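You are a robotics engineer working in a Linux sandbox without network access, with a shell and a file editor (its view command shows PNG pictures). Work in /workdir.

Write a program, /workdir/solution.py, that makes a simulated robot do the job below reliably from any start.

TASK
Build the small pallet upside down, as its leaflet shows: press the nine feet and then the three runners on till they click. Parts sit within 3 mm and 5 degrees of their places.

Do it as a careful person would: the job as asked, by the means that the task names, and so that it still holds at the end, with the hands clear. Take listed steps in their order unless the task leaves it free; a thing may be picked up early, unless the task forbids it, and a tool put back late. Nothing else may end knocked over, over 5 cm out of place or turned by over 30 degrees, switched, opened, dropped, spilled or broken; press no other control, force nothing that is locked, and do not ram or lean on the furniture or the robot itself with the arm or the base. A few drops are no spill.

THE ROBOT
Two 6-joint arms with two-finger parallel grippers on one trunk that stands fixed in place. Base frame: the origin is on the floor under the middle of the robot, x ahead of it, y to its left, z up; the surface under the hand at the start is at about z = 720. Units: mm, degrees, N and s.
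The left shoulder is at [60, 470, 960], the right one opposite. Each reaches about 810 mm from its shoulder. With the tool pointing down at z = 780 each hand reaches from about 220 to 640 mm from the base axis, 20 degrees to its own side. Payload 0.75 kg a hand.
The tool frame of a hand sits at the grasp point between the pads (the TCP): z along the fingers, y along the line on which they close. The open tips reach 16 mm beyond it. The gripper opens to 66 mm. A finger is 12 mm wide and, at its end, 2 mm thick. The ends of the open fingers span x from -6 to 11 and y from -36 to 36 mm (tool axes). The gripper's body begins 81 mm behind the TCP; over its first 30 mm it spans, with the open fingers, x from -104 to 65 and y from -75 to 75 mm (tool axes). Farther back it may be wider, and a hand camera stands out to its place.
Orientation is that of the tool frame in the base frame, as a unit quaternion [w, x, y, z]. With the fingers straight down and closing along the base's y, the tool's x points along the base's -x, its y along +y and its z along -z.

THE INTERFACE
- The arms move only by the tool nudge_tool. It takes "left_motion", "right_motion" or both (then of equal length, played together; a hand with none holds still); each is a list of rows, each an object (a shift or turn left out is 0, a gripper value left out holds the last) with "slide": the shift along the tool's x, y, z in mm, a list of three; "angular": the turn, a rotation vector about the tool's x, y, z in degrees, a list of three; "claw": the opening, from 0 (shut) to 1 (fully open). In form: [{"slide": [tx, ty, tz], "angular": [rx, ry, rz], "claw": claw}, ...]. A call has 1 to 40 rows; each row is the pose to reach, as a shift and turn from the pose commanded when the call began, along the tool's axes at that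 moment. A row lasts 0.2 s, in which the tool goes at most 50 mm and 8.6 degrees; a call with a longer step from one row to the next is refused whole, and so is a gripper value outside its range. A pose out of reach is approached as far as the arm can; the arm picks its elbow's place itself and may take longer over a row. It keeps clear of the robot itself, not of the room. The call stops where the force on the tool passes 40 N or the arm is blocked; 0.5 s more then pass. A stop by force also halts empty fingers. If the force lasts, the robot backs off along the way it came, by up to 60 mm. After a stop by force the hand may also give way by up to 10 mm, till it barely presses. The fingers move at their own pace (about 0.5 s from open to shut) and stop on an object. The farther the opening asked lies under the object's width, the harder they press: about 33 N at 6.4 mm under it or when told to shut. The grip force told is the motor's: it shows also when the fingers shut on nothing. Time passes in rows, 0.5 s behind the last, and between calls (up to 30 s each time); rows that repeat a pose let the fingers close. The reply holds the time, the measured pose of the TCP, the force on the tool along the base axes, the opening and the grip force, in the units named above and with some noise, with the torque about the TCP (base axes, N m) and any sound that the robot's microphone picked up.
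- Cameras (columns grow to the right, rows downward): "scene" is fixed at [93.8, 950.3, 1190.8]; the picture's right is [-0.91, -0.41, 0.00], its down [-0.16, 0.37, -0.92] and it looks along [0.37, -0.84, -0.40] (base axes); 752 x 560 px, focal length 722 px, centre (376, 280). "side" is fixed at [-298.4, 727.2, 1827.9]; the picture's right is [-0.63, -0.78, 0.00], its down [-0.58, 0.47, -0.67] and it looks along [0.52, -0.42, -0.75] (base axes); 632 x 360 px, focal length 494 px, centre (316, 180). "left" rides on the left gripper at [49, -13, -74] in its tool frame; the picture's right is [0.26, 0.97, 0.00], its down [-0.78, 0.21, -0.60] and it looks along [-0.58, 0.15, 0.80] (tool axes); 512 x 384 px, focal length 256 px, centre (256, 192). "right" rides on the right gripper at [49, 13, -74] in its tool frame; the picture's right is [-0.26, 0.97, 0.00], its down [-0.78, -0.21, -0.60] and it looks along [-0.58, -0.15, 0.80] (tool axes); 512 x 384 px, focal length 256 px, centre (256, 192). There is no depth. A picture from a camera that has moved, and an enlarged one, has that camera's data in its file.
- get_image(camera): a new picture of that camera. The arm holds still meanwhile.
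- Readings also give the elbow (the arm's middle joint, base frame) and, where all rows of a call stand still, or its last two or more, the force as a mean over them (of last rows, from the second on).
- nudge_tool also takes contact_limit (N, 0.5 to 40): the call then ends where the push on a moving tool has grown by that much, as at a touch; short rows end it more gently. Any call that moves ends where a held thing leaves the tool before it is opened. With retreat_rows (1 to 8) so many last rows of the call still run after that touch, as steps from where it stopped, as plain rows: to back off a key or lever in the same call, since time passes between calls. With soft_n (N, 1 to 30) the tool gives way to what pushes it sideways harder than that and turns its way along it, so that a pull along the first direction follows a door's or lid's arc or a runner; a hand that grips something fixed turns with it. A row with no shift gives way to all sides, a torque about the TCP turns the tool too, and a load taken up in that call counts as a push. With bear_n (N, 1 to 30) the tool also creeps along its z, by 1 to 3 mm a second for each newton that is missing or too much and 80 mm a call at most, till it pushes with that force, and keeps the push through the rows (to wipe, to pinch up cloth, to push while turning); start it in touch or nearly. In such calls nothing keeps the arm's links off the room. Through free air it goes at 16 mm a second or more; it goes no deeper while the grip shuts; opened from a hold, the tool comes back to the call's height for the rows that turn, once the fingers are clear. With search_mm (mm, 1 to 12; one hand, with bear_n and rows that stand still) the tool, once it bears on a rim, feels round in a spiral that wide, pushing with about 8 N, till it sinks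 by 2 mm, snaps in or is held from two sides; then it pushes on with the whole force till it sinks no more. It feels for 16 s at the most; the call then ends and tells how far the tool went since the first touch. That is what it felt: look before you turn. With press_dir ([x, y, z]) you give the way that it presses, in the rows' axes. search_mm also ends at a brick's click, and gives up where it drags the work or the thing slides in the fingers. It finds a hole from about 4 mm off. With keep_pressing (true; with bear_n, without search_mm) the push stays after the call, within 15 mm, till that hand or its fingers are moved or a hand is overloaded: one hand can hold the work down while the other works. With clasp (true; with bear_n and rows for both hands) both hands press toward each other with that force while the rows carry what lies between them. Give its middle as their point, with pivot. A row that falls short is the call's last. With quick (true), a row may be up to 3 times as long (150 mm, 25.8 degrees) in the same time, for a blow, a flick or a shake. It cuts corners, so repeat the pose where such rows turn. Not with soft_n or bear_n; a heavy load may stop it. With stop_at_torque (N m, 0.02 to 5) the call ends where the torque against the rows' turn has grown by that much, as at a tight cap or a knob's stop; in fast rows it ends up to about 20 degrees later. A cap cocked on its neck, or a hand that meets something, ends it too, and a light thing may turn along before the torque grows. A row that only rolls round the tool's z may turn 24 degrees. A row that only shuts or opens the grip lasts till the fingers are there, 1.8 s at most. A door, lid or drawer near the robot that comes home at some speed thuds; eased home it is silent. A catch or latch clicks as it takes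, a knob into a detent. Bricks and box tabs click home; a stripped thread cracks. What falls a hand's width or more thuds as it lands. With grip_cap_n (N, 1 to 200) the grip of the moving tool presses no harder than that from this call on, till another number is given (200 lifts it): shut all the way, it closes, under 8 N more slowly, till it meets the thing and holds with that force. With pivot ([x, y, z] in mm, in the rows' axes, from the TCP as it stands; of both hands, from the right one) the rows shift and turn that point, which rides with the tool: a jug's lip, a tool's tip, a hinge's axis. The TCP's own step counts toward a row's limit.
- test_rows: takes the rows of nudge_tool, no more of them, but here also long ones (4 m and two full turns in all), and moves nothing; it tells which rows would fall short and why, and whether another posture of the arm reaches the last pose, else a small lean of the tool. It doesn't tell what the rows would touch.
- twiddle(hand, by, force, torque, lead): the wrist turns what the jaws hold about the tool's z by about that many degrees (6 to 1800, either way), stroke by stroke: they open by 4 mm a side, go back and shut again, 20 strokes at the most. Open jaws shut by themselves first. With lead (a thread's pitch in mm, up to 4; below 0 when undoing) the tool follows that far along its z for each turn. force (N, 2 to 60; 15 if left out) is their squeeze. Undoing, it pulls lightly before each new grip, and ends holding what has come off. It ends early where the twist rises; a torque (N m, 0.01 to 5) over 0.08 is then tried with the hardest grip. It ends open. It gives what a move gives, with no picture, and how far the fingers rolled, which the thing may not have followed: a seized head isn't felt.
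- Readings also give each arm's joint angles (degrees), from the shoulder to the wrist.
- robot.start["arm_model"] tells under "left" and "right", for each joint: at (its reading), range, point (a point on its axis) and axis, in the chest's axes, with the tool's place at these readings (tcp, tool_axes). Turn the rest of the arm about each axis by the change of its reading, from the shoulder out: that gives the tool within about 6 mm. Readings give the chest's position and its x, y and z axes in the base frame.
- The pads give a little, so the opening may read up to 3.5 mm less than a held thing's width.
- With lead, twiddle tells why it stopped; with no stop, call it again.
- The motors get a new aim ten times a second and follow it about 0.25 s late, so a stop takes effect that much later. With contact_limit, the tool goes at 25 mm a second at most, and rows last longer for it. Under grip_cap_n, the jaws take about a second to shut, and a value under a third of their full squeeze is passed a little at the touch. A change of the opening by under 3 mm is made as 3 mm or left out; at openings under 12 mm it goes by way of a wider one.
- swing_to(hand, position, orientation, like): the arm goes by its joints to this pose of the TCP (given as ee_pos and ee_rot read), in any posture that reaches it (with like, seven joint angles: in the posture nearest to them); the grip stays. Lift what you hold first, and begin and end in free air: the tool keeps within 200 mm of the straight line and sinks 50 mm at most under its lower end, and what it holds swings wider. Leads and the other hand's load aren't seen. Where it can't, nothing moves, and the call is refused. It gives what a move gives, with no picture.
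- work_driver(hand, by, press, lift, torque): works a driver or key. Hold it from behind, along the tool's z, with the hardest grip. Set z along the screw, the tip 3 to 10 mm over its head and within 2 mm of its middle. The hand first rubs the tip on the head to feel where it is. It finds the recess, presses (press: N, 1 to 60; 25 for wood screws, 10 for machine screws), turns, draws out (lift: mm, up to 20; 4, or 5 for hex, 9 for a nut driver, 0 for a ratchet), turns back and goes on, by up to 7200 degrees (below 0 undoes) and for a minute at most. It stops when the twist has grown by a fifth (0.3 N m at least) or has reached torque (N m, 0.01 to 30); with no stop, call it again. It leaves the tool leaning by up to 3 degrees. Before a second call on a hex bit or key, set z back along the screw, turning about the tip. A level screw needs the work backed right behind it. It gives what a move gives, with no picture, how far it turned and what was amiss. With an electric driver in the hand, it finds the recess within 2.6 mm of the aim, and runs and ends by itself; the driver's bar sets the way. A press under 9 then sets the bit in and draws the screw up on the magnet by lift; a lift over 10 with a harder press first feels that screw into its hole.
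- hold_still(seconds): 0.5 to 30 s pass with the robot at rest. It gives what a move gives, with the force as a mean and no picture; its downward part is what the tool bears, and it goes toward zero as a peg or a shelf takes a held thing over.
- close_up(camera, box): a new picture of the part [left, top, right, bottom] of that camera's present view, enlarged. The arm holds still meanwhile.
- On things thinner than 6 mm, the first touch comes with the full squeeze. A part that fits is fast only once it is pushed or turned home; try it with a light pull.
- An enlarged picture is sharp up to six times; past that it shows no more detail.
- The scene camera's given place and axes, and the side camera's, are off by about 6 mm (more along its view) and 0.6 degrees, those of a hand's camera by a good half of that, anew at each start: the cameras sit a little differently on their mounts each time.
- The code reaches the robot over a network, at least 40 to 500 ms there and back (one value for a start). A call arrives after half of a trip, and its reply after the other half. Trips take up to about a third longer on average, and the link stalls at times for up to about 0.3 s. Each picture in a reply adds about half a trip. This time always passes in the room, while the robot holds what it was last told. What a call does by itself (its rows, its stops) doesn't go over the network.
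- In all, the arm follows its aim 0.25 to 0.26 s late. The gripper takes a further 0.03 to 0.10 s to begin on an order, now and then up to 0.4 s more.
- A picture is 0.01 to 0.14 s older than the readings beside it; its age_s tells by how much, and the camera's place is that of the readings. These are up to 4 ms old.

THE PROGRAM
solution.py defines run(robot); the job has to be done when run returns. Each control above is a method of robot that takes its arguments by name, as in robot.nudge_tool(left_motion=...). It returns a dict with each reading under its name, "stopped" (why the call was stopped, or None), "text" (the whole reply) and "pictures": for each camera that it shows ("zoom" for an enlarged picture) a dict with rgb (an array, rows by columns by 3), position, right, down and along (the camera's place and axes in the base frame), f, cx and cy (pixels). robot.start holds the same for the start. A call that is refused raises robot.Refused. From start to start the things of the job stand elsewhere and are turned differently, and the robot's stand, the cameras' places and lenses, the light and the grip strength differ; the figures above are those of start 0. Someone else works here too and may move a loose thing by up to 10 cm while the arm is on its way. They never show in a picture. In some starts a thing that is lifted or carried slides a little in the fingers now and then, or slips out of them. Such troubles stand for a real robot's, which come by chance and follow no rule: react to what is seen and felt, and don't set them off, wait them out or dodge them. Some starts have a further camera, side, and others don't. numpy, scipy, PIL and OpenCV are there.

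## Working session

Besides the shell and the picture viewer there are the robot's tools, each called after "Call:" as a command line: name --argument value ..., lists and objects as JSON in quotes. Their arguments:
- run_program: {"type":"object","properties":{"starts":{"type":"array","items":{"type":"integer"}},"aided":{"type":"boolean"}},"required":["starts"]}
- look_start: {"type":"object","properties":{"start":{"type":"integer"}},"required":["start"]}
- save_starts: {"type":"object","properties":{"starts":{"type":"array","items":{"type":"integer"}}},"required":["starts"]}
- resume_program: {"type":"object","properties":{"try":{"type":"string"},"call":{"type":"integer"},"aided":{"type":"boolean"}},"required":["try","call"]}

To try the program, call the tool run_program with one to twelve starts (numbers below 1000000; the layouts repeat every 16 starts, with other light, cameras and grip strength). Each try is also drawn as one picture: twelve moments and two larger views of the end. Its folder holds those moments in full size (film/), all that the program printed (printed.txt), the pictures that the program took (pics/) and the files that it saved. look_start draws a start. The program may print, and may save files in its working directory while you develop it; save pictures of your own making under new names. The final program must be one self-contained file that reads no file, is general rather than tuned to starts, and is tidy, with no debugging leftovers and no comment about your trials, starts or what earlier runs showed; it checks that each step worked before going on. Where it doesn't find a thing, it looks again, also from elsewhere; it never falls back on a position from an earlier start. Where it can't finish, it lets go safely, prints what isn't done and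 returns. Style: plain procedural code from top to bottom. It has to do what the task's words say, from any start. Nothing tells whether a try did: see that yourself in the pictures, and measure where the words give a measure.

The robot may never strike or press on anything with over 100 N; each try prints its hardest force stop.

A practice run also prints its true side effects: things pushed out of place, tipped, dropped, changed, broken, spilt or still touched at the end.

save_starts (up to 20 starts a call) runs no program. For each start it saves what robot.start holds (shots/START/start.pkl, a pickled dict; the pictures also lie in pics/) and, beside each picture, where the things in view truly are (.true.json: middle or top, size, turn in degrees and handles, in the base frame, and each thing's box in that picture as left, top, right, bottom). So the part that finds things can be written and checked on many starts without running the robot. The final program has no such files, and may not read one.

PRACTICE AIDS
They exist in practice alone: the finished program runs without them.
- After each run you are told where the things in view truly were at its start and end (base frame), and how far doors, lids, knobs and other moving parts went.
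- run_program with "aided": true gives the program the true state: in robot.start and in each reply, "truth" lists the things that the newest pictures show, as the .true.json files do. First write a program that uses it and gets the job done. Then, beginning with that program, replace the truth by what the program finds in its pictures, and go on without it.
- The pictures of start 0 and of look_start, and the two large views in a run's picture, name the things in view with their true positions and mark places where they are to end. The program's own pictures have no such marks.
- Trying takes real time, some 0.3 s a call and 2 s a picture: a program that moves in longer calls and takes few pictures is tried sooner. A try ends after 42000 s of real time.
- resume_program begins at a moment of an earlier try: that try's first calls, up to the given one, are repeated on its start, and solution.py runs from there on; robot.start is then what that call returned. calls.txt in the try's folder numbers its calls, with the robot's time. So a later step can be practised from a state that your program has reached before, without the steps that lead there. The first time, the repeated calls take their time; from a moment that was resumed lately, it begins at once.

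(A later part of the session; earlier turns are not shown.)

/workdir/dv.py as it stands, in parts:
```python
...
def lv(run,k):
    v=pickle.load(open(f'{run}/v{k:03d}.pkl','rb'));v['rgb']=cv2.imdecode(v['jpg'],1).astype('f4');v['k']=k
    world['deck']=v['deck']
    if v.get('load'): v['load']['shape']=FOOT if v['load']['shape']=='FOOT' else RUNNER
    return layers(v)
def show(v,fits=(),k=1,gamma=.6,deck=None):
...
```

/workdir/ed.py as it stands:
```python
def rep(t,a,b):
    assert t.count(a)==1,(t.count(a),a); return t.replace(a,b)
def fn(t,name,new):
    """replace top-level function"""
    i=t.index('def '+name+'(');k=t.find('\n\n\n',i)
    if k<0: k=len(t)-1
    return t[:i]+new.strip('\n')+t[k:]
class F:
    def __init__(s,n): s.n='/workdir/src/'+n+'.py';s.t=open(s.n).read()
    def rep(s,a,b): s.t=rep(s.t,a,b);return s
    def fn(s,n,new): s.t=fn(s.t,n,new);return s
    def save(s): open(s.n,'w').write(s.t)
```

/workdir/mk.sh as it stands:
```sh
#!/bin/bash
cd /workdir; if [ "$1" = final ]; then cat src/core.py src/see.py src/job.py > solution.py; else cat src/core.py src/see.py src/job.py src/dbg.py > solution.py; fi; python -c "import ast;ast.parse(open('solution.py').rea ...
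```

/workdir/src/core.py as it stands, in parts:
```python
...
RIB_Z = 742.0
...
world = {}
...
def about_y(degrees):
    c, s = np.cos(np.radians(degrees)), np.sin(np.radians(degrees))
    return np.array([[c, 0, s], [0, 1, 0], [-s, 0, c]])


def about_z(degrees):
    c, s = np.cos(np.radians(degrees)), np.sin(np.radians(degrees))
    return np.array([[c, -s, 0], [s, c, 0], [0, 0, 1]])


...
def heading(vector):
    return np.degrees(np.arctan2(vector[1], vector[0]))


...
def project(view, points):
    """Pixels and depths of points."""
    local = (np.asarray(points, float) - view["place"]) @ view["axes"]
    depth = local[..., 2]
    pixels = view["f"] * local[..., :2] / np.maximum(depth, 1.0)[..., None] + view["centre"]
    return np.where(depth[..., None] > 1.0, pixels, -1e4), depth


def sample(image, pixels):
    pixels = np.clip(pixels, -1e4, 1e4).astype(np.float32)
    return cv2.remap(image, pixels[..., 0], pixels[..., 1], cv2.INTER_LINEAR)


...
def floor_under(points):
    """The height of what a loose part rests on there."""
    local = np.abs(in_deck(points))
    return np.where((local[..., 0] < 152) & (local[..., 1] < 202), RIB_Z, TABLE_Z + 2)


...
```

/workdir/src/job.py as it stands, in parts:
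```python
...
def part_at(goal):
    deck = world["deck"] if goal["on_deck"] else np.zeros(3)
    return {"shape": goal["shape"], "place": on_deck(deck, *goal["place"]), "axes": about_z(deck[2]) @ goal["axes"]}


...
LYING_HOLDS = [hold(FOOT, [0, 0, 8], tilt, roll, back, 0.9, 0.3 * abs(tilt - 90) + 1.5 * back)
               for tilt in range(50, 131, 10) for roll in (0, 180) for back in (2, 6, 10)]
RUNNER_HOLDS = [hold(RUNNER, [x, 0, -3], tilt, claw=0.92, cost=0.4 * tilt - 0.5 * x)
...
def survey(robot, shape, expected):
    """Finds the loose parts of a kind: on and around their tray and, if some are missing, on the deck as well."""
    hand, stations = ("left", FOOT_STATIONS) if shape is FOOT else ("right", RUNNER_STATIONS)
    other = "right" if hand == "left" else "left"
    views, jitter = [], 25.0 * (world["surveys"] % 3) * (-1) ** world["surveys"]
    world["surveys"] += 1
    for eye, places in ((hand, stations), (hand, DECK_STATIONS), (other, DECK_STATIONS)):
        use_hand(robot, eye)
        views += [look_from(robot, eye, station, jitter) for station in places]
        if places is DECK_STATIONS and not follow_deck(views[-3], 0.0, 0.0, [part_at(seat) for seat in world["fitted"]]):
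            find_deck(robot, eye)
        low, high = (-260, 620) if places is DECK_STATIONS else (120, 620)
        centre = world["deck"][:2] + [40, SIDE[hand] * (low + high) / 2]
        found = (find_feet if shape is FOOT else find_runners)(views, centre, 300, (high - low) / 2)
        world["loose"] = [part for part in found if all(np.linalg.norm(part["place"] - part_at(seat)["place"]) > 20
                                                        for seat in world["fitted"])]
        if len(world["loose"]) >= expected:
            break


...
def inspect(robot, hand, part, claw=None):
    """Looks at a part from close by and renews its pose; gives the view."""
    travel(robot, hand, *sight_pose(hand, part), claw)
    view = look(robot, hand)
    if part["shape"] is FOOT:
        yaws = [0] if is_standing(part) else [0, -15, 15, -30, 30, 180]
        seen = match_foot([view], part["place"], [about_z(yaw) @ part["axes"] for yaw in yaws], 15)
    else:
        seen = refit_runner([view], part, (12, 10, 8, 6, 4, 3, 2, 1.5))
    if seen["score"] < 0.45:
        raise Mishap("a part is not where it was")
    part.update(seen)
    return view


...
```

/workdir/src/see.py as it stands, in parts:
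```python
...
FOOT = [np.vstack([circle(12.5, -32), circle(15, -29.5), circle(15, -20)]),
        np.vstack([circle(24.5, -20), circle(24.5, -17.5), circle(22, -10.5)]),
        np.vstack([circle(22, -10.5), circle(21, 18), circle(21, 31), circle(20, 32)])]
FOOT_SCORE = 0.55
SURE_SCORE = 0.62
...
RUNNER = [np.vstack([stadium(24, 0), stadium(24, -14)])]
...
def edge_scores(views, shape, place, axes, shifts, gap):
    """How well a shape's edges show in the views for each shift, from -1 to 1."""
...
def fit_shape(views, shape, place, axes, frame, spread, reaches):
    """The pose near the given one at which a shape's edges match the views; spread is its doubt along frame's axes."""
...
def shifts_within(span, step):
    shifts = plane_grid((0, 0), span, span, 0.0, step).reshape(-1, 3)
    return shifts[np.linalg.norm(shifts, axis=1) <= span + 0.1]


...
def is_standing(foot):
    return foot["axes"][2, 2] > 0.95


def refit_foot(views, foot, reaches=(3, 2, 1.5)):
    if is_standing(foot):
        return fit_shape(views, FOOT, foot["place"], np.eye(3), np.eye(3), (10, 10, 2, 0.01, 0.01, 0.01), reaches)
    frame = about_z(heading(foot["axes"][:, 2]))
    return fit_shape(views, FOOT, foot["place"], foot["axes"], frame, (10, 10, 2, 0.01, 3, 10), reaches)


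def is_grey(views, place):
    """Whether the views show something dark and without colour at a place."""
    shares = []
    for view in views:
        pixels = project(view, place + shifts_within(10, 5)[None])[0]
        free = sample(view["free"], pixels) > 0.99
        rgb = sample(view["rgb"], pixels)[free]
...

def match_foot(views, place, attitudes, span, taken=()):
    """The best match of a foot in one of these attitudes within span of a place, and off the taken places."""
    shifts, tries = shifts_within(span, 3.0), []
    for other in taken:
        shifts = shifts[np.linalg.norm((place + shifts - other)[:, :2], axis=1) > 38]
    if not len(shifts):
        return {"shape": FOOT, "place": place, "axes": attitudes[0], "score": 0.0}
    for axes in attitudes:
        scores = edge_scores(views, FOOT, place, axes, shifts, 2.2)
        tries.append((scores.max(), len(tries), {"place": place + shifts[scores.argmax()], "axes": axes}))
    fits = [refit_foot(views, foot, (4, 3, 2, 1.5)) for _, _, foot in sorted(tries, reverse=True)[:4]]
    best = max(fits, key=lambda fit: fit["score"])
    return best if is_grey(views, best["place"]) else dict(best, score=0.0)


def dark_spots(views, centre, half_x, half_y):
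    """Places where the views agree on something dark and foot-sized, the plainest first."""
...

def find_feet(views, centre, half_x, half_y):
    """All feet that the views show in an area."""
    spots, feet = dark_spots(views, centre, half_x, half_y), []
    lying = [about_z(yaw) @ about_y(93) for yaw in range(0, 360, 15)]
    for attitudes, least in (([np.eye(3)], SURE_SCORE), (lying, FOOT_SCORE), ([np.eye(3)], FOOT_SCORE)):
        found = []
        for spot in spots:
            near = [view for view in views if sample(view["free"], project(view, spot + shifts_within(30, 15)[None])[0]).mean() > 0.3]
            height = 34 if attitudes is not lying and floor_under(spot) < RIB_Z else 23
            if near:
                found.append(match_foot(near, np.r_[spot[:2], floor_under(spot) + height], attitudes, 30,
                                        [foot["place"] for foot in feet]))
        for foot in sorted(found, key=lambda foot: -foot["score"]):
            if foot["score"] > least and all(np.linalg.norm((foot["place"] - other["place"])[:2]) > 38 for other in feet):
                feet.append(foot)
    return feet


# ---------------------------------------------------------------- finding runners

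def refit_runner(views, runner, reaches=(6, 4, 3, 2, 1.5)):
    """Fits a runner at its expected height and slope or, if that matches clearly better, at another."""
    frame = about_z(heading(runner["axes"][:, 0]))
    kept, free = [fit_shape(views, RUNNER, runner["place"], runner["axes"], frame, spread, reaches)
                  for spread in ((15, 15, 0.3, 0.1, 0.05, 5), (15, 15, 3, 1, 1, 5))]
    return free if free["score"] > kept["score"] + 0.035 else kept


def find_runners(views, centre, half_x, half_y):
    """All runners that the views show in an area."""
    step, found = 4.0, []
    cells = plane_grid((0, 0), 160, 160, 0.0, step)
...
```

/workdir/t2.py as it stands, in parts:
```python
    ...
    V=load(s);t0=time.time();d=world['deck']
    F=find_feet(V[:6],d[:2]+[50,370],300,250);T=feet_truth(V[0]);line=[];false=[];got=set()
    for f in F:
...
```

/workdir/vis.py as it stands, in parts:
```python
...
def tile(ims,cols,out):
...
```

```bash
cd /workdir && grep -n -B3 -A32 "a part has moved" runs/018_start0/log.txt | cut -c1-250
```

```text
87-   inspect 48 [-0.5  0.1  0.1] 0.78 TRUE-est [ 3.1 -0.5 -1.8] tilt 0 yaw -0.4 deckerr [ 1.2 -1.  -0.1]
88-   refit [48, 49] [0.  0.  0.1] 0.41
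89-   refit [49] [ 6.  -2.2  0.2] -0.03
90:!!! MISHAP a part has moved call~ 167 view 49 t 322.5
91-survey views 50 56 expected 5 ['[424. 497. 757.] t0 0.82', '[512. 421. 757.] t0 0.80', '[511. 497. 758.] t0 0.78', '[618. 450. 743.] t94 0.91', '[339. 427. 743.] t92 0.58']
92-t=343.4 call~181 SEAT 4 left [424.  497.3 756.7] -> [  0.   0. 766.] seat=True cost 9 tilt 10 cpu 0.2
93-   inspect 56 [-0.2 -0.6 -0.1] 0.70 TRUE-est [ 3.3 -0.4 -0.7] tilt 0 yaw -0.4 deckerr [ 1.2 -1.  -0.1]
94-   refit [56, 57] [-0.   0.   0.6] 0.74
95-   refit [57] [0.  0.  0.2] 0.67
96-   settle 1 [-1.6 -1.   0.2 -0.3  0.1  0.2] q [ -5.  21. 125.   3.  22.  -5.] reach 330
97-   took 44.5 [ 2.1  0.  13.7]
98-   load 58 [-0.4 -0.2 -0.3] [-0.3 -0.   0.1] 0.74
99-   deck True [ 0.5 -0.7  0.2] (168, 24, 0.95)
100-   settle 1 [ 1.   1.6 -0.6  0.3 -0.5 -0.1] q [48. 36. 85.  0. 47.  0.] reach 487
101-   load 59 [ 0.  -0.2 -0.1] [-0.5  0.   0.1] 0.78
102-   deck True [-0.   0.2 -0. ] (121, 14, 0.95)
103-   settle 1 [ 1.1  1.   0.1 -0.   0.1 -0.2] q [48. 38. 85.  2. 45. -1.] reach 485
104-   lined TRUE-est [ 0.7 -0.6 -1.1] tilt 0 yaw -51.4 deckerr [ 0.7 -0.6 -0.3]
105-   press 11 h 2.0 before [ 0.  -0.1  2.6] after [ 0.2 -0.3  2.   0.  -0.1  0.5] [-6.5, 7.3, 8.6]
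106-   press 17 h 2.1 before [ 0.2 -0.3  2. ] after [ 0.1 -0.5  2.1 -0.  -0.1  0.3] [-4.4, 5.3, 9.0]
107-      >> 200 ['heard: snap']
108-   press 23 h 0.9 before [ 0.1 -0.5  2.1] after [ 0.1 -0.1  0.9  0.  -0.1  0.4] [-1.1, 1.5, 8.9]
109-   let go at [-0.3  0.3  1.1] TRUE-est [ 0.7 -0.6  0. ] tilt 0 yaw -50.4 deckerr [ 0.7 -0.6 -0.3]
110-   refit [60] [ 0.3 -0.2  1.1] 0.76
111-t=387.4 call~204 SEAT 5 left [511.8 421.1 756.8] -> [  0. 168. 766.] seat=True cost 11 tilt 10 cpu 0.1
112-   inspect 61 [ 0.2 -0.2  0.3] 0.79 TRUE-est [ 2.5 -1.1 -1.1] tilt 0 yaw -0.4 deckerr [ 0.7 -0.6 -0.3]
113-   refit [61, 62] [-0.6 -0.   0.6] 0.84
114-   refit [62] [-0.2  0.   0.1] 0.77
115-   settle 1 [-1.   0.7 -1.   0.1  0.1  0.1] q [  3.  34. 101.  12.  38. -53.] reach 430
116-   took 44.5 [ 2.8  0.  12.7]
117-   load 63 [-0.7 -0.3 -0.1] [-0.3 -0.   0. ] 0.76
118-   deck True [-0.3  0.2 -0.1] (95, 40, 0.96)
119-   settle 1 [-0.4  0.3 -0.1 -0.  -0.   0. ] q [ 33.  20. 114.   0.  34.   5.] reach 377
120-   load 64 [ 0.2  0.  -0.2] [-0.2 -0.  -0. ] 0.78
121-   deck True [-0.2  0.5  0. ] (67, 24, 1.0)
122-   settle 1 [ 0.9  0.8 -0.1  0.1 -0.1  0.1] q [ 33.  22. 115.   0.  31.   5.] reach 374
```

```bash
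cd /workdir && sed -n 140,235p runs/018_start0/log.txt | cut -c1-230
```

```text
   settle 1 [ 1.3 -0.2  0.8 -0.1  0.1  0.1] q [68. 55. 52.  1. 61. -0.] reach 568
   lined TRUE-est [-0.5  0.3 -1.8] tilt 0 yaw -70.4 deckerr [ 0.5 -0.6 -0.4]
   press 11 h 2.2 before [ 0.4 -1.   9.2] after [-0.  -0.1  2.2  0.  -0.2  0. ] [-0.9, 1.2, 7.6]
      >> 244 ['heard: snap']
   press 17 h 0.9 before [-0.  -0.1  2.2] after [-0.2 -0.   0.9 -0.2 -0.1  0.1] [-5.1, 10.0, 3.1]
   let go at [-0.1 -0.1  0.9] TRUE-est [-0.2  0.1  0. ] tilt 0 yaw -70.4 deckerr [ 0.5 -0.6 -0.4]
   refit [70] [ 0.3 -0.6  0.8] 0.71
t=464.4 call~248 SEAT 7 left [339.3 427.1 742.5] -> [421.6 422.8 747. ] seat=False cost 41 tilt 100 cpu 1.4
   inspect 71 [ 2.4 -0.9 -1.8] 0.57 TRUE-est [-1.2 -3.2 14.2] tilt 45 yaw -1.4 deckerr [ 0.5 -0.6 -0.4]
   refit [71, 72] [-0.1  0.3 -1.4] 0.52
   refit [72] [0.1 1.3 0.5] 0.47
   settle 1 [ 0.6  0.   1.4 -0.1  0.   0.1] q [  9.  22. 132.  -1.  29.  -2.] reach 297
   took 42.6 [-8.2 -0.   5.3]
   load 73 [ -2.2  -0.4 -12.5] [ 0.1 -4.  -0.2] 0.38
   settle 1 [-0.6 -0.7  1.  -0.   0.  -0.2] q [ 10.  22. 116. -10.  41. -70.] reach 369
   load 74 [ -0.7  -0.3 -13.1] [-0.  -8.4  0.2] 0.45
   settle 2 [ 0.2  0.7 -0.9  0.2  0.2  0.1] q [ 14.  29. 115. -22.  41. -56.] reach 373
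   lined TRUE-est [2.7 2.9 4. ] tilt 37 yaw -76.4 deckerr [ 0.5 -0.6 -0.4]
   let go at [0.1 0.7 4.7] TRUE-est [-1.9 36.6  0. ] tilt 93 yaw -87.4 deckerr [ 0.5 -0.6 -0.4]
t=501.7 call~267 SEAT 7 left [421.6 422.8 747. ] -> [421.6 422.8 756. ] seat=False cost 29 tilt 50 cpu 0.2
!!! MISHAP a part is not where it was call~ 269 view 75 t 507.9
survey views 76 82 expected 2 ['[617. 450. 743.] t95 0.92', '[416. 461. 748.] t92 0.87']
t=524.9 call~281 SEAT 7 left [416.3 460.8 748. ] -> [421.6 422.8 756. ] seat=False cost 28 tilt 50 cpu 0.2
   inspect 82 [ 0.2 -0.3 -1.1] 0.77 TRUE-est [ 3.3 -1.2  0.1] tilt 93 yaw -87.4 deckerr [ 0.5 -0.6 -0.4]
   refit [82, 83] [-0.3 -0.5  1.1] 0.81
   refit [83] [ 0.1 -0.1  0.2] 0.81
   settle 1 [ 0.8  0.1 -0.  -0.1 -0.1 -0.1] q [-21.  39. 113.  52.  56.  34.] reach 380
   took 44.9 [6.6 0.  4.4]
   load 84 [-1.2 -0.3 -0.4] [ 0.1 -0.1 -0.1] 0.64
   settle 1 [ 1.  -1.   0.6 -0.2 -0.1 -0. ] q [  -0.   49.   78.   16.   99. -162.] reach 505
   load 85 [ 0.   0.1 -0.1] [ 0.  -0.1 -0. ] 0.73
   settle 1 [-0.9  0.6 -0.6  0.   0.4  0. ] q [  -1.   52.   78.   15.   97. -163.] reach 506
   lined TRUE-est [ 2.8 -1.  -1.4] tilt 2 yaw 24.6 deckerr [ 0.5 -0.6 -0.4]
   let go at [1.  0.9 1. ] TRUE-est [ 2.9 -0.4  0. ] tilt 0 yaw 25.6 deckerr [ 0.5 -0.6 -0.4]
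t=572.7 call~300 SEAT 7 left [421.6 422.8 756. ] -> [-118.4    0.   766. ] seat=True cost 9 tilt 10 cpu 0.1
   inspect 86 [-0.2  0.5  1.1] 0.81 TRUE-est [ 3.  -1.  -1.1] tilt 0 yaw 25.6 deckerr [ 0.5 -0.6 -0.4]
   refit [86, 87] [-0.2 -0.1  0.4] 0.87
   refit [87] [-0.  -0.1  0.1] 0.80
   settle 1 [-1.5 -0.2 -0.4 -0.3  0.3 -0.3] q [  7.  21. 125.   3.  22.  -3.] reach 330
   took 44.5 [ 1.7  0.  13.4]
   load 88 [-0.2 -0.4 -0.1] [-0.2 -0.   0. ] 0.78
   deck True [0.1 0.2 0.1] (149, 33, 0.99)
   settle 1 [ 1.2 -0.1 -1.2  0.2 -0.5 -0.2] q [ 60.  26. 104.  -0.  39.   2.] reach 418
   load 89 [ 0.4 -0.3 -0.3] [ 0.1 -0.  -0.1] 0.78
   deck True [-0.1  0.2 -0. ] (97, 25, 0.92)
   settle 1 [1.1 0.1 0.4 0.  0.1 0.3] q [ 60.  28. 104.   1.  36.   2.] reach 416
   lined TRUE-est [ 0.9 -0.4 -1.4] tilt 0 yaw -24.4 deckerr [ 0.5 -1.1 -0.4]
   press 11 h 1.8 before [ 1.2 -0.6  9.3] after [ 0.4 -0.5  1.8 -0.1  0.   0.4] [-2.7, 2.3, 11.2]
      >> 318 ['heard: snap']
   press 17 h 0.9 before [ 0.4 -0.5  1.8] after [-0.1 -0.4  0.9  0.   0.   0.5] [-3.6, 6.0, 10.6]
   let go at [-0.3 -0.3  1.2] TRUE-est [ 0.9 -0.2  0. ] tilt 0 yaw -24.4 deckerr [ 0.5 -1.1 -0.4]
   refit [90] [ 0.5 -1.1  0.7] 0.79
t=613.6 call~322 SEAT 8 left [617.3 449.8 743.4] -> [421.6 422.8 756. ] seat=False cost 45 tilt 50 cpu 0.2
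   inspect 91 [ 0.1 -0.4 -0.2] 0.82 TRUE-est [ 2.3 -2.5 -0.3] tilt 93 yaw 63.6 deckerr [ 0.5 -1.1 -0.4]
   refit [91, 92] [-0.4 -0.2  1. ] 0.90
   refit [92] [-0.  -0.1  0. ] 0.82
   settle 1 [ 0.2  0.5 -1.4 -0.2  0.1  0.4] q [ -7.  45. 100.  98.  22.  58.] reach 433
   took 44.9 [6.2 0.  6.4]
   load 93 [-0.1 -0.4 -0.5] [-0.  -0.1  0. ] 0.65
   settle 1 [-1.2  0.1 -0.8  0.3  0.4 -0. ] q [  -0.   49.   78.   15.   99. -162.] reach 507
   load 94 [ 0. -0. -0.] [ 0.  -0.1 -0. ] 0.72
   settle 1 [ 0.5 -0.7 -0.2 -0.  -0.  -0.1] q [  -0.   51.   77.   15.   97. -163.] reach 508
   lined TRUE-est [ 2.3 -1.7 -0.8] tilt 1 yaw -70.4 deckerr [ 0.5 -1.1 -0.4]
   let go at [ 0.6 -0.5  0.9] TRUE-est [ 2.8 -2.4  0. ] tilt 0 yaw -70.4 deckerr [ 0.5 -1.1 -0.4]
t=663.1 call~341 SEAT 8 left [421.6 422.8 756. ] -> [-118.4  168.   766. ] seat=True cost 18 tilt 10 cpu 0.2
   inspect 95 [-0.1 -1.6  1.1] 0.81 TRUE-est [ 2.9 -0.8 -1.1] tilt 0 yaw -70.4 deckerr [ 0.5 -1.1 -0.4]
   refit [95, 96] [-0.3 -0.   0.4] 0.87
   refit [96] [-0.2 -0.   0.1] 0.80
   settle 1 [ 1.4  0.2  1.2  0.   0.2 -0. ] q [  7.  21. 125.   2.  22.  -2.] reach 330
   took 43.9 [ 5.1 -0.  14.7]
   load 97 [-0.5 -0.3 -0.6] [-0.1 -0.   0. ] 0.77
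   deck True [ 0.3 -0.7 -0. ] (113, 41, 0.91)
   settle 1 [ 0.7  0.8 -0.5  0.3  0.   0.2] q [ 40.   9. 132.  14.  32. -59.] reach 299
   load 98 [ 0.4 -0.1 -0.3] [-0.1 -0.   0. ] 0.75
   deck True [-0.4  0.  -0.1] (105, 29, 0.85)
   settle 1 [ 0.1  0.5  0.5  0.2 -0.1  0.3] q [ 40.  12. 132.  15.  28. -60.] reach 297
   lined TRUE-est [ 1.8 -1.4 -1.5] tilt 0 yaw 29.6 deckerr [ 0.7 -0.5 -0.3]
   press 11 h 2.3 before [-0.3  0.6  2.8] after [-0.   0.7  2.3  0.2 -0.1  0.3] [-6.7, 6.1, 14.8]
      >> 359 ['heard: snap']
   press 17 h 1.2 before [-0.   0.7  2.3] after [-0.1  1.1  1.2  0.2  0.1 -0.1] [-3.6, 6.9, 16.6]
   let go at [-0.   1.7  1.4] TRUE-est [2.9 1.1 0. ] tilt 0 yaw 29.6 deckerr [ 0.7 -0.5 -0.3]
   refit [99] [0.4 0.9 1.4] 0.75
survey views 100 102 expected 3 ['[ 443. -283.  750.] t0 0.93', '[ 444. -361.  750.] t0 0.93', '[ 443. -203.  750.] t0 0.91']
t=715.3 call~368 SEAT 9 right [ 443.1 -202.9  750.1] -> [-34.5 -84.  768. ] seat=False cost 65 tilt 12 cpu 0.6
   inspect 102 [ 0.2 -1.4  0.3] 0.90 TRUE-est [-0.5 -0.5 -0.4] tilt 0 yaw -0.4 deckerr [ 0.7 -0.5 -0.3]
   refit [102, 103] [-0.1  0.1  0.2] 0.93
   refit [103] [ 0.5 -0.  -0.1] 0.88
   settle 1 [ 0.6  0.5 -0.2  0.   0.1 -0.1] q [ 38.  38.  99. -15.  33.  47.] reach 435
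   took 47.2 [ 1.2 -0.  -3.7]
      >> 377 ['stopped in row 9 (right hand): the held thing left the tool; the commanded pose is now the measured one']
!!! MISHAP a part slipped from the right hand call~ 377 view 103 t 732.6
survey views 104 106 expected 3 ['[ 443. -282.  750.] t0 0.93', '[ 444. -361.  750.] t0 0.93', '[ 441. -193.  750.] t0 0.91']
t=741.7 call~383 SEAT 9 right [ 440.8 -193.1  750. ] -> [-34.5 -84.  768. ] seat=False cost 66 tilt 12 cpu 0.6
   inspect 106 [-0.  -0.4  0.2] 0.90 TRUE-est [-0.9 -0.2 -0.1] tilt 0 yaw -2.4 deckerr [ 0.7 -0.5 -0.3]
   refit [106, 107] [ 0.1  0.1 -0. ] 0.94
   refit [107] [ 0.7  0.1 -0.2] 0.88
```

```bash
cd /workdir && ls runs/019_start30 | head -8; ls runs/019_start30/film | head -20; grep -h -A0 "left the tool" runs/01[1-9]*/log.txt | cut -c1-110; python - <<'E'
from dv import *
import glob
# find views that show the leaflet
ims=[show(lv('runs/019_start30',k)) for k in (2,7,11,14)]
tile(ims,2,'v/a.png')
E
```

```text
calls.txt
film
film.png
log.txt
pics
printed.txt
solution.py
v000.pkl
00_0s.png
01_87s.png
02_157s.png
03_211s.png
04_315s.png
05_390s.png
06_442s.png
07_511s.png
08_567s.png
09_594s.png
10_620s.png
11_650s.png
      >> 153 ['stopped in row 6 (left hand): the held thing left the tool; the commanded pose is now the measu
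--
      >> 201 ['stopped in row 8 (left hand): the held thing left the tool; the commanded pose is now the measu
--
      >> 459 ['stopped in row 7 (right hand): the held thing left the tool; the commanded pose is now the meas
--
      >> 127 ['stopped in row 5 (right hand): the held thing left the tool; the commanded pose is now the meas
--
      >> 81 ['stopped in row 7 (right hand): the held thing left the tool; the commanded pose is now the measu
--
      >> 444 ['stopped in row 5 (right hand): the held thing left the tool; the commanded pose is now the meas
--
      >> 377 ['stopped in row 9 (right hand): the held thing left the tool; the commanded pose is now the meas
--
      >> 193 ['stopped in row 7 (left hand): the held thing left the tool; the commanded pose is now the measu
```

View /workdir/start0/pics/000_scene.png

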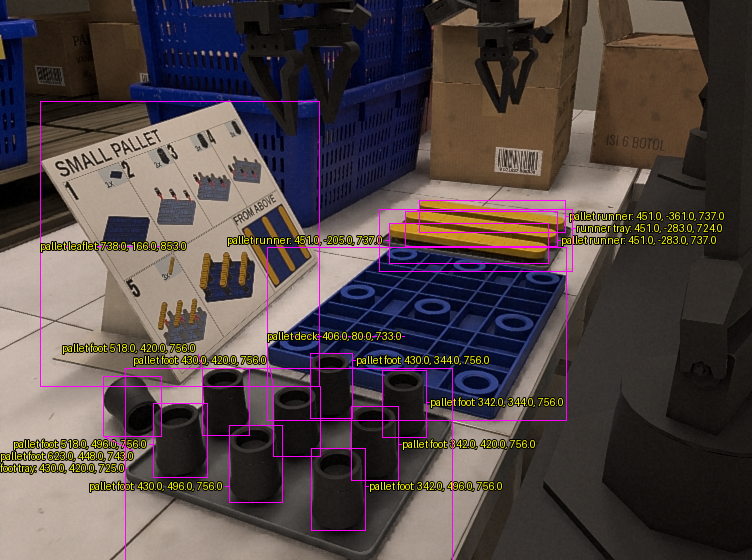

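```bash
cd /workdir && cat t2.py | head -40; python - <<'E'
from ed import *
s=F('see')
s.fn('refit_foot','''
def refit_foot(views, foot, reaches=(3, 2, 1.5)):
    if is_standing(foot):
        return fit_shape(views, FOOT, foot["place"], np.eye(3), np.eye(3), (10, 10, 2, 0.01, 0.01, 0.01), reaches)
    frame, tilt_doubt = about_z(heading(foot["axes"][:, 2])), 3 if floor_under(foot["place"]) < RIB_Z else 10
    return fit_shape(views, FOOT, foot["place"], foot["axes"], frame, (10, 10, 2, 0.01, tilt_doubt, 10), reaches)


def resting_at(spot, axes):
    """A foot in an attitude on what is under a spot; on the deck it sinks between the ribs."""
    floor, height = floor_under(spot), -(np.vstack(FOOT) @ axes[2]).min()
    return {"place": np.r_[spot[:2], floor + (height + 1 if floor < RIB_Z else 23)], "axes": axes}
''')
s.fn('match_foot','''
def match_foot(views, guesses, span, taken=()):
    """The best match of a foot within span of one of these poses, which share a spot, and off the taken places."""
    shifts, tries = shifts_within(span, 3.0), []
    for other in taken:
        shifts = shifts[np.linalg.norm((guesses[0]["place"] + shifts - other)[:, :2], axis=1) > 38]
    if not len(shifts):
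        return dict(guesses[0], score=0.0)
    for guess in guesses:
        scores = edge_scores(views, FOOT, guess["place"], guess["axes"], shifts, 2.2)
        tries.append((scores.max(), len(tries), dict(guess, place=guess["place"] + shifts[scores.argmax()])))
    fits = [refit_foot(views, foot, (4, 3, 2, 1.5)) for _, _, foot in sorted(tries, reverse=True)[:6]]
    best = max(fits, key=lambda fit: fit["score"])
    return best if is_grey(views, best["place"]) else dict(best, score=0.0)
''')
s.fn('find_feet','''
def find_feet(views, centre, half_x, half_y):
    """All feet that the views show in an area: upright, leaning on peg and flange, lying or upside down."""
    spots, feet = dark_spots(views, centre, half_x, half_y), []
    fallen = [about_z(yaw) @ about_y(tilt) for tilt in (45, 93) for yaw in range(0, 360, 15)] + [about_y(180)]
    for attitudes, least in (([np.eye(3)], SURE_SCORE), (fallen + [np.eye(3)], FOOT_SCORE)):
        found = []
        for spot in spots:
            patch = spot + shifts_within(30, 15)[None]
            near = [view for view in views if sample(view["free"], project(view, patch)[0]).mean() > 0.3]
            if near:
                guesses = [resting_at(spot, axes) for axes in attitudes]
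                found.append(match_foot(near, guesses, 30, [foot["place"] for foot in feet]))
        for foot in sorted(found, key=lambda foot: -foot["score"]):
            if foot["score"] > least and all(np.linalg.norm((foot["place"] - other["place"])[:2]) > 38 for other in feet):
                feet.append(foot)
    return feet
''')
s.save()
F('job').rep('''seen = match_foot([view], part["place"], [about_z(yaw) @ part["axes"] for yaw in yaws], 15)''','''seen = match_foot([view], [dict(part, axes=about_z(yaw) @ part["axes"]) for yaw in yaws], 15)''').rep('range(50, 131, 10)','range(50, 141, 10)').save()
E
cat > t16.py <<'E'
# re-run all logged foot surveys with the present finder
from dv import *
import re
for run in sys.argv[1:]:
  for run in sorted(glob.glob('runs/'+run+'*')):
    for l in open(run+'/log.txt'):
        m=re.match(r'survey views (\d+) (\d+) expected (\d+) (.*)',l)
        if not m: continue
        a,b,n=map(int,m.groups()[:3])
        V=[lv(run,k) for k in range(a,b)]
        if V[0]['hand']!='left': continue
        low,high=(120,620) if b-a==6 else (-260,620)
        t=time.time();ft=find_feet(V,world['deck'][:2]+[40,(low+high)/2],300,(high-low)/2)
        ft=[f for f in ft if not(floor_under(f['place'])>=RIB_Z and is_standing(f) and f['score']>.6)]
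        print(run[5:],a,b,'exp',n,'got',len(ft),f'{time.time()-t:.0f}s',[f"{p['place'].round(0)} t{np.degrees(np.arccos(p['axes'][2,2])):.0f} {p['score']:.2f}" for p in ft if not(is_standing(p) and p['score']>.68)],flush=True)
E
python t16.py 018 019
```

```text
exec(open('off.py').read())
ims=[];LY={}
for s in RUNS:
    V=load(s);t0=time.time();d=world['deck']
    F=find_feet(V[:6],d[:2]+[50,370],300,250);T=feet_truth(V[0]);line=[];false=[];got=set()
    for f in F:
        k=int(np.argmin([np.linalg.norm(f['place']-t['w']) for t in T]));e=np.linalg.norm(f['place']-T[k]['w'])
        if e<12 and is_standing(f)==(T[k]['tilt']==0):
            got.add(k)
            if is_standing(f): line.append(f"{f['score']:.2f}")
            else: line.append(f"[L {f['place'].round(0)} peg {heading(-f['axes'][:,2]):.0f} b{bearing('left',f['place']):.0f} {f['score']:.2f} e{e:.0f}]")
        else: false.append(f"{'S' if is_standing(f) else 'L'}{f['place'][:2].round(0)}{f['score']:.2f}/{f['count']:.0f}")
    print(s,f'{time.time()-t0:.1f}s',*line,'MISSED',[T[k]['centre'] for k in range(len(T)) if k not in got],'FALSE',*false[:3])
    LY[s]=F
pickle.dump(LY,open('found.pkl','wb'))
018_start0 18 24 exp 9 got 9 12s ['[616. 449. 746.] t97 0.92']
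018_start0 50 56 exp 5 got 5 11s ['[618. 450. 743.] t94 0.91', '[337. 423. 757.] t43 0.77']
018_start0 76 82 exp 2 got 2 9s ['[617. 450. 744.] t95 0.92', '[416. 461. 748.] t92 0.87']
018_start13 18 24 exp 9 got 10 10s ['[195. 465. 746.] t95 0.59']
018_start3 18 24 exp 9 got 9 9s []
018_start4 18 24 exp 9 got 9 9s ['[630. 344. 744.] t92 0.94']
018_start4 40 46 exp 7 got 7 10s ['[630. 344. 744.] t93 0.94', '[372. 409. 749.] t94 0.78']
018_start7 18 24 exp 9 got 10 12s ['[311. 529. 744.] t93 0.90', '[650. 369. 744.] t95 0.86', '[209. 216. 747.] t94 0.57']
018_start7 68 74 exp 2 got 2 10s ['[311. 529. 744.] t93 0.90', '[649. 369. 745.] t92 0.83']
019_start22 18 24 exp 9 got 9 8s ['[654. 337. 744.] t94 0.90']
019_start22 69 75 exp 2 got 3 10s ['[654. 337. 743.] t93 0.90', '[430. 450. 748.] t94 0.89', '[204. 278. 747.] t94 0.55']
019_start24 18 24 exp 9 got 9 8s []
019_start25 18 24 exp 9 got 9 9s ['[658. 457. 744.] t93 0.89']
019_start30 18 24 exp 9 got 9 10s ['[596. 361. 743.] t94 0.91']
019_start30 55 61 exp 4 got 4 7s ['[597. 361. 743.] t94 0.92']
```

```bash
cd /workdir && python - <<'E'
from ed import *
F('job').rep('''        world["loose"] = [part for part in found if all(np.linalg.norm(part["place"] - part_at(seat)["place"]) > 20
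                                                        for seat in world["fitted"])]
        if len(world["loose"]) >= expected:
            break
''','''        found = [part for part in found if all(np.linalg.norm(part["place"] - part_at(seat)["place"]) > 20
                                               for seat in world["fitted"])]
        world["loose"] = sorted(found, key=lambda part: -part["score"])[:expected]
        if sum(part["score"] > SURE_SCORE for part in found) >= expected:
            break
''').save()
E
./mk.sh; cat t15.py | head -30
```

```text
from dv import *
import re
D=[]
for run in sorted(glob.glob('runs/01[35]*')):
    L=open(run+'/log.txt').read().split('\n')
    for i,l in enumerate(L):
        m=re.match(r'   refit \[(\d+), (\d+)\]',l)
        if m and any(x.startswith('   took 47') for x in L[i:i+3]):
            a,b=lv(run,int(m[1])),lv(run,int(m[2]))
            p=min(b['loose'],key=lambda p:np.linalg.norm(p['place']-b['tool'][0]));p=dict(p,shape=RUNNER)
            D.append((a,b,refit_runner([a,b],p)))
print(len(D))
def rr(views,r,reaches,sz,sa):
    return fit_shape(views, RUNNER, r["place"], r["axes"], about_z(heading(r["axes"][:, 0])), (15, 15, sz, sa, sa, 5), reaches)
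for sz,sa in ((.3,.1),(3,.1),(3,1),(5,3)):
  for dz,da in ((0,0),(5,0),(-5,0),(4,4)):
    E=[]
    for a,b,p in D:
        q=dict(p,place=p['place']+[0,0,dz],axes=p['axes']@about_y(da))
        q1=rr([a],q,(12,10,8,6,4,3,2,1.5),sz,sa);q2=rr([b],q1,(6,4,3,2,1.5),sz,sa);q3=rr([a,b],q1,(6,4,3,2,1.5),sz,sa)
        E.append(np.r_[np.linalg.norm(q2['place']-q1['place']),(q3['place']-p['place'])@p['axes'],turn_of(p['axes'].T@q3['axes']),q3['score']])
    E=np.array(E);print(sz,sa,'|',dz,da,np.median(E,0),'max',abs(E).max(0).round(1))
```

```bash
cd /workdir && cat > t17.py <<'E'
from dv import *
import re
D=[]
for run in sorted(glob.glob('runs/01[89]*')):
    L=open(run+'/log.txt').read().split('\n')
    for i,l in enumerate(L):
        m=re.match(r'   refit \[(\d+), (\d+)\]',l)
        if m and any(x.startswith('   took 47') for x in L[i:i+4]):
            a,b=lv(run,int(m[1])),lv(run,int(m[2]))
            p=min(b['loose'],key=lambda p:np.linalg.norm(p['place']-b['tool'][0]));p=dict(p,shape=RUNNER)
            D.append((a,b,refit_runner([a,b],p)))
print(len(D))
for dx in (0,12,-12,30,-30,60,-60,100,-100):
    E=[]
    for a,b,p in D:
        q=dict(p,place=p['place']+dx*p['axes'][:,0])
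        r=[]
        for v in (a,b):
            s=np.arange(-110,111,2.)
            sc=edge_scores([v],RUNNER,q['place'],q['axes'],np.outer(s,q['axes'][:,0]),2.0)
            r+=[s[sc.argmax()]+dx,sc.max()-sc[55],sc[55]]
        E.append(r)
    E=np.array(E);print(dx,'med',np.median(E,0),'min',E.min(0),'max',E.max(0))
tile([show(v,[p]) for a,b,p in D[:3] for v in (a,b)],3,'v/a.png')
E
python t17.py
```

```text
45
0 med [0.   0.   0.92 4.   0.   0.88] min [ 0.    0.    0.92 -8.    0.    0.82] max [0.   0.   0.92 4.   0.   0.88]
12 med [0.   0.19 0.73 2.   0.12 0.75] min [  0.     0.18   0.7  -10.     0.03   0.72] max [0.   0.21 0.73 4.   0.16 0.83]
-12 med [0.   0.2  0.72 2.   0.12 0.76] min [ 0.    0.19  0.71 -4.    0.    0.74] max [0.   0.21 0.73 4.   0.13 0.84]
30 med [0.   0.24 0.67 2.   0.17 0.7 ] min [ 0.    0.23  0.66 -8.    0.13  0.62] max [0.   0.25 0.69 4.   0.21 0.74]
-30 med [0.   0.22 0.7  4.   0.16 0.73] min [-2.    0.19  0.66 -8.    0.15  0.69] max [0.   0.27 0.73 4.   0.19 0.75]
60 med [0.   0.32 0.6  2.   0.21 0.64] min [0.   0.31 0.57 0.   0.17 0.56] max [ 0.    0.34  0.61 10.    0.24  0.69]
-60 med [-2.    0.23  0.69  4.    0.19  0.71] min [-2.    0.21  0.66 -8.    0.16  0.51] max [0.   0.27 0.72 4.   0.31 0.74]
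100 med [0.   0.41 0.5  4.   0.36 0.48] min [ 0.    0.38  0.47 -2.    0.18  0.33] max [0.   0.43 0.53 4.   0.43 0.63]
-100 med [-2.    0.27  0.65  2.    0.28  0.62] min [ -2.     0.25   0.62 -10.     0.14   0.45] max [0.   0.3  0.68 4.   0.35 0.67]
```

```bash
cd /workdir && python - <<'E'
from ed import *
F('see').fn('refit_runner','''
def refit_runner(views, runner, reaches=(6, 4, 3, 2, 1.5)):
    """Fits a runner at its expected height, slope and lengthwise place or, if that matches clearly better, at another."""
    axes, frame = runner["axes"], about_z(heading(runner["axes"][:, 0]))
    slides = np.arange(-110, 111, 2.0)
    scores = edge_scores(views, RUNNER, runner["place"], axes, np.outer(slides, axes[:, 0]), 2.0) + 0.08 * (slides == 0)
    place = runner["place"] + slides[scores.argmax()] * axes[:, 0]
    kept, free = [fit_shape(views, RUNNER, place, axes, frame, spread, reaches)
                  for spread in ((15, 15, 0.3, 0.1, 0.05, 5), (15, 15, 3, 1, 1, 5))]
    return free if free["score"] > kept["score"] + 0.035 else kept
''').save()
E
cat > t18.py <<'E'
from dv import *
import re
D=[]
for run in sorted(glob.glob('runs/01[89]*')):
    L=open(run+'/log.txt').read().split('\n')
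    for i,l in enumerate(L):
        m=re.match(r'   refit \[(\d+), (\d+)\]',l)
        if m and any(x.startswith('   took 47') for x in L[i:i+4]):
            a,b=lv(run,int(m[1])),lv(run,int(m[2]))
            p=min(b['loose'],key=lambda p:np.linalg.norm(p['place']-b['tool'][0]));p=dict(p,shape=RUNNER)
            D.append((a,b,refit_runner([a,b],p)))
for d in ((0,0),(0,6),(0,-10),(5,10),(30,3),(-60,-4),(0,20),(0,78)):
    E=[]
    for a,b,p in D:
        q=dict(p,place=p['place']+p['axes'][:,:2]@d)
        r=refit_runner([a],q,(12,10,8,6,4,3,2,1.5));r2=refit_runner([b],q)
        E.append(np.r_[(r['place']-p['place'])@p['axes'],r['score'],(r2['place']-p['place'])@p['axes'],r2['score']])
    E=np.array(E);print(d,'med',np.median(E,0),'max',abs(E).max(0).round(1))
E
python t18.py; ./mk.sh
```

```text
(0, 0) med [-0.13 -0.    0.23  0.9   0.33 -0.01 -0.14  0.88] max [0.7 0.5 0.3 0.9 1.9 0.7 0.3 0.9]
(0, 6) med [-0.12  0.    0.23  0.9   0.28 -0.   -0.14  0.88] max [0.6 0.5 0.3 0.9 1.8 0.7 0.3 0.9]
(0, -10) med [-0.07  0.    0.23  0.9   0.27 -0.01 -0.13  0.88] max [0.7 0.5 0.3 0.9 1.9 0.7 0.3 0.9]
(5, 10) med [-0.1   0.01  0.23  0.9   0.32  0.   -0.14  0.88] max [0.8 0.5 0.4 0.9 1.8 0.7 0.3 0.9]
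(30, 3) med [-0.12 -0.01  0.21  0.9   0.33 -0.02 -0.14  0.88] max [0.8 0.5 0.3 0.9 1.9 0.7 0.3 0.9]
(-60, -4) med [-0.15 -0.02  0.21  0.9   0.31  0.   -0.13  0.88] max [  0.7   0.5   0.3   0.9 149.9   0.7   0.3   0.9]
(0, 20) med [-0.12  0.01  0.21  0.9   0.25  0.   -0.12  0.88] max [ 0.6  0.5  0.4  0.9  2.  29.5  0.3  0.9]
(0, 78) med [-0. 78. -0. -0. -0. 78. -0.  0.] max [ 7.4 78.7  0.   0.   0.  78.   0.   0. ]
```

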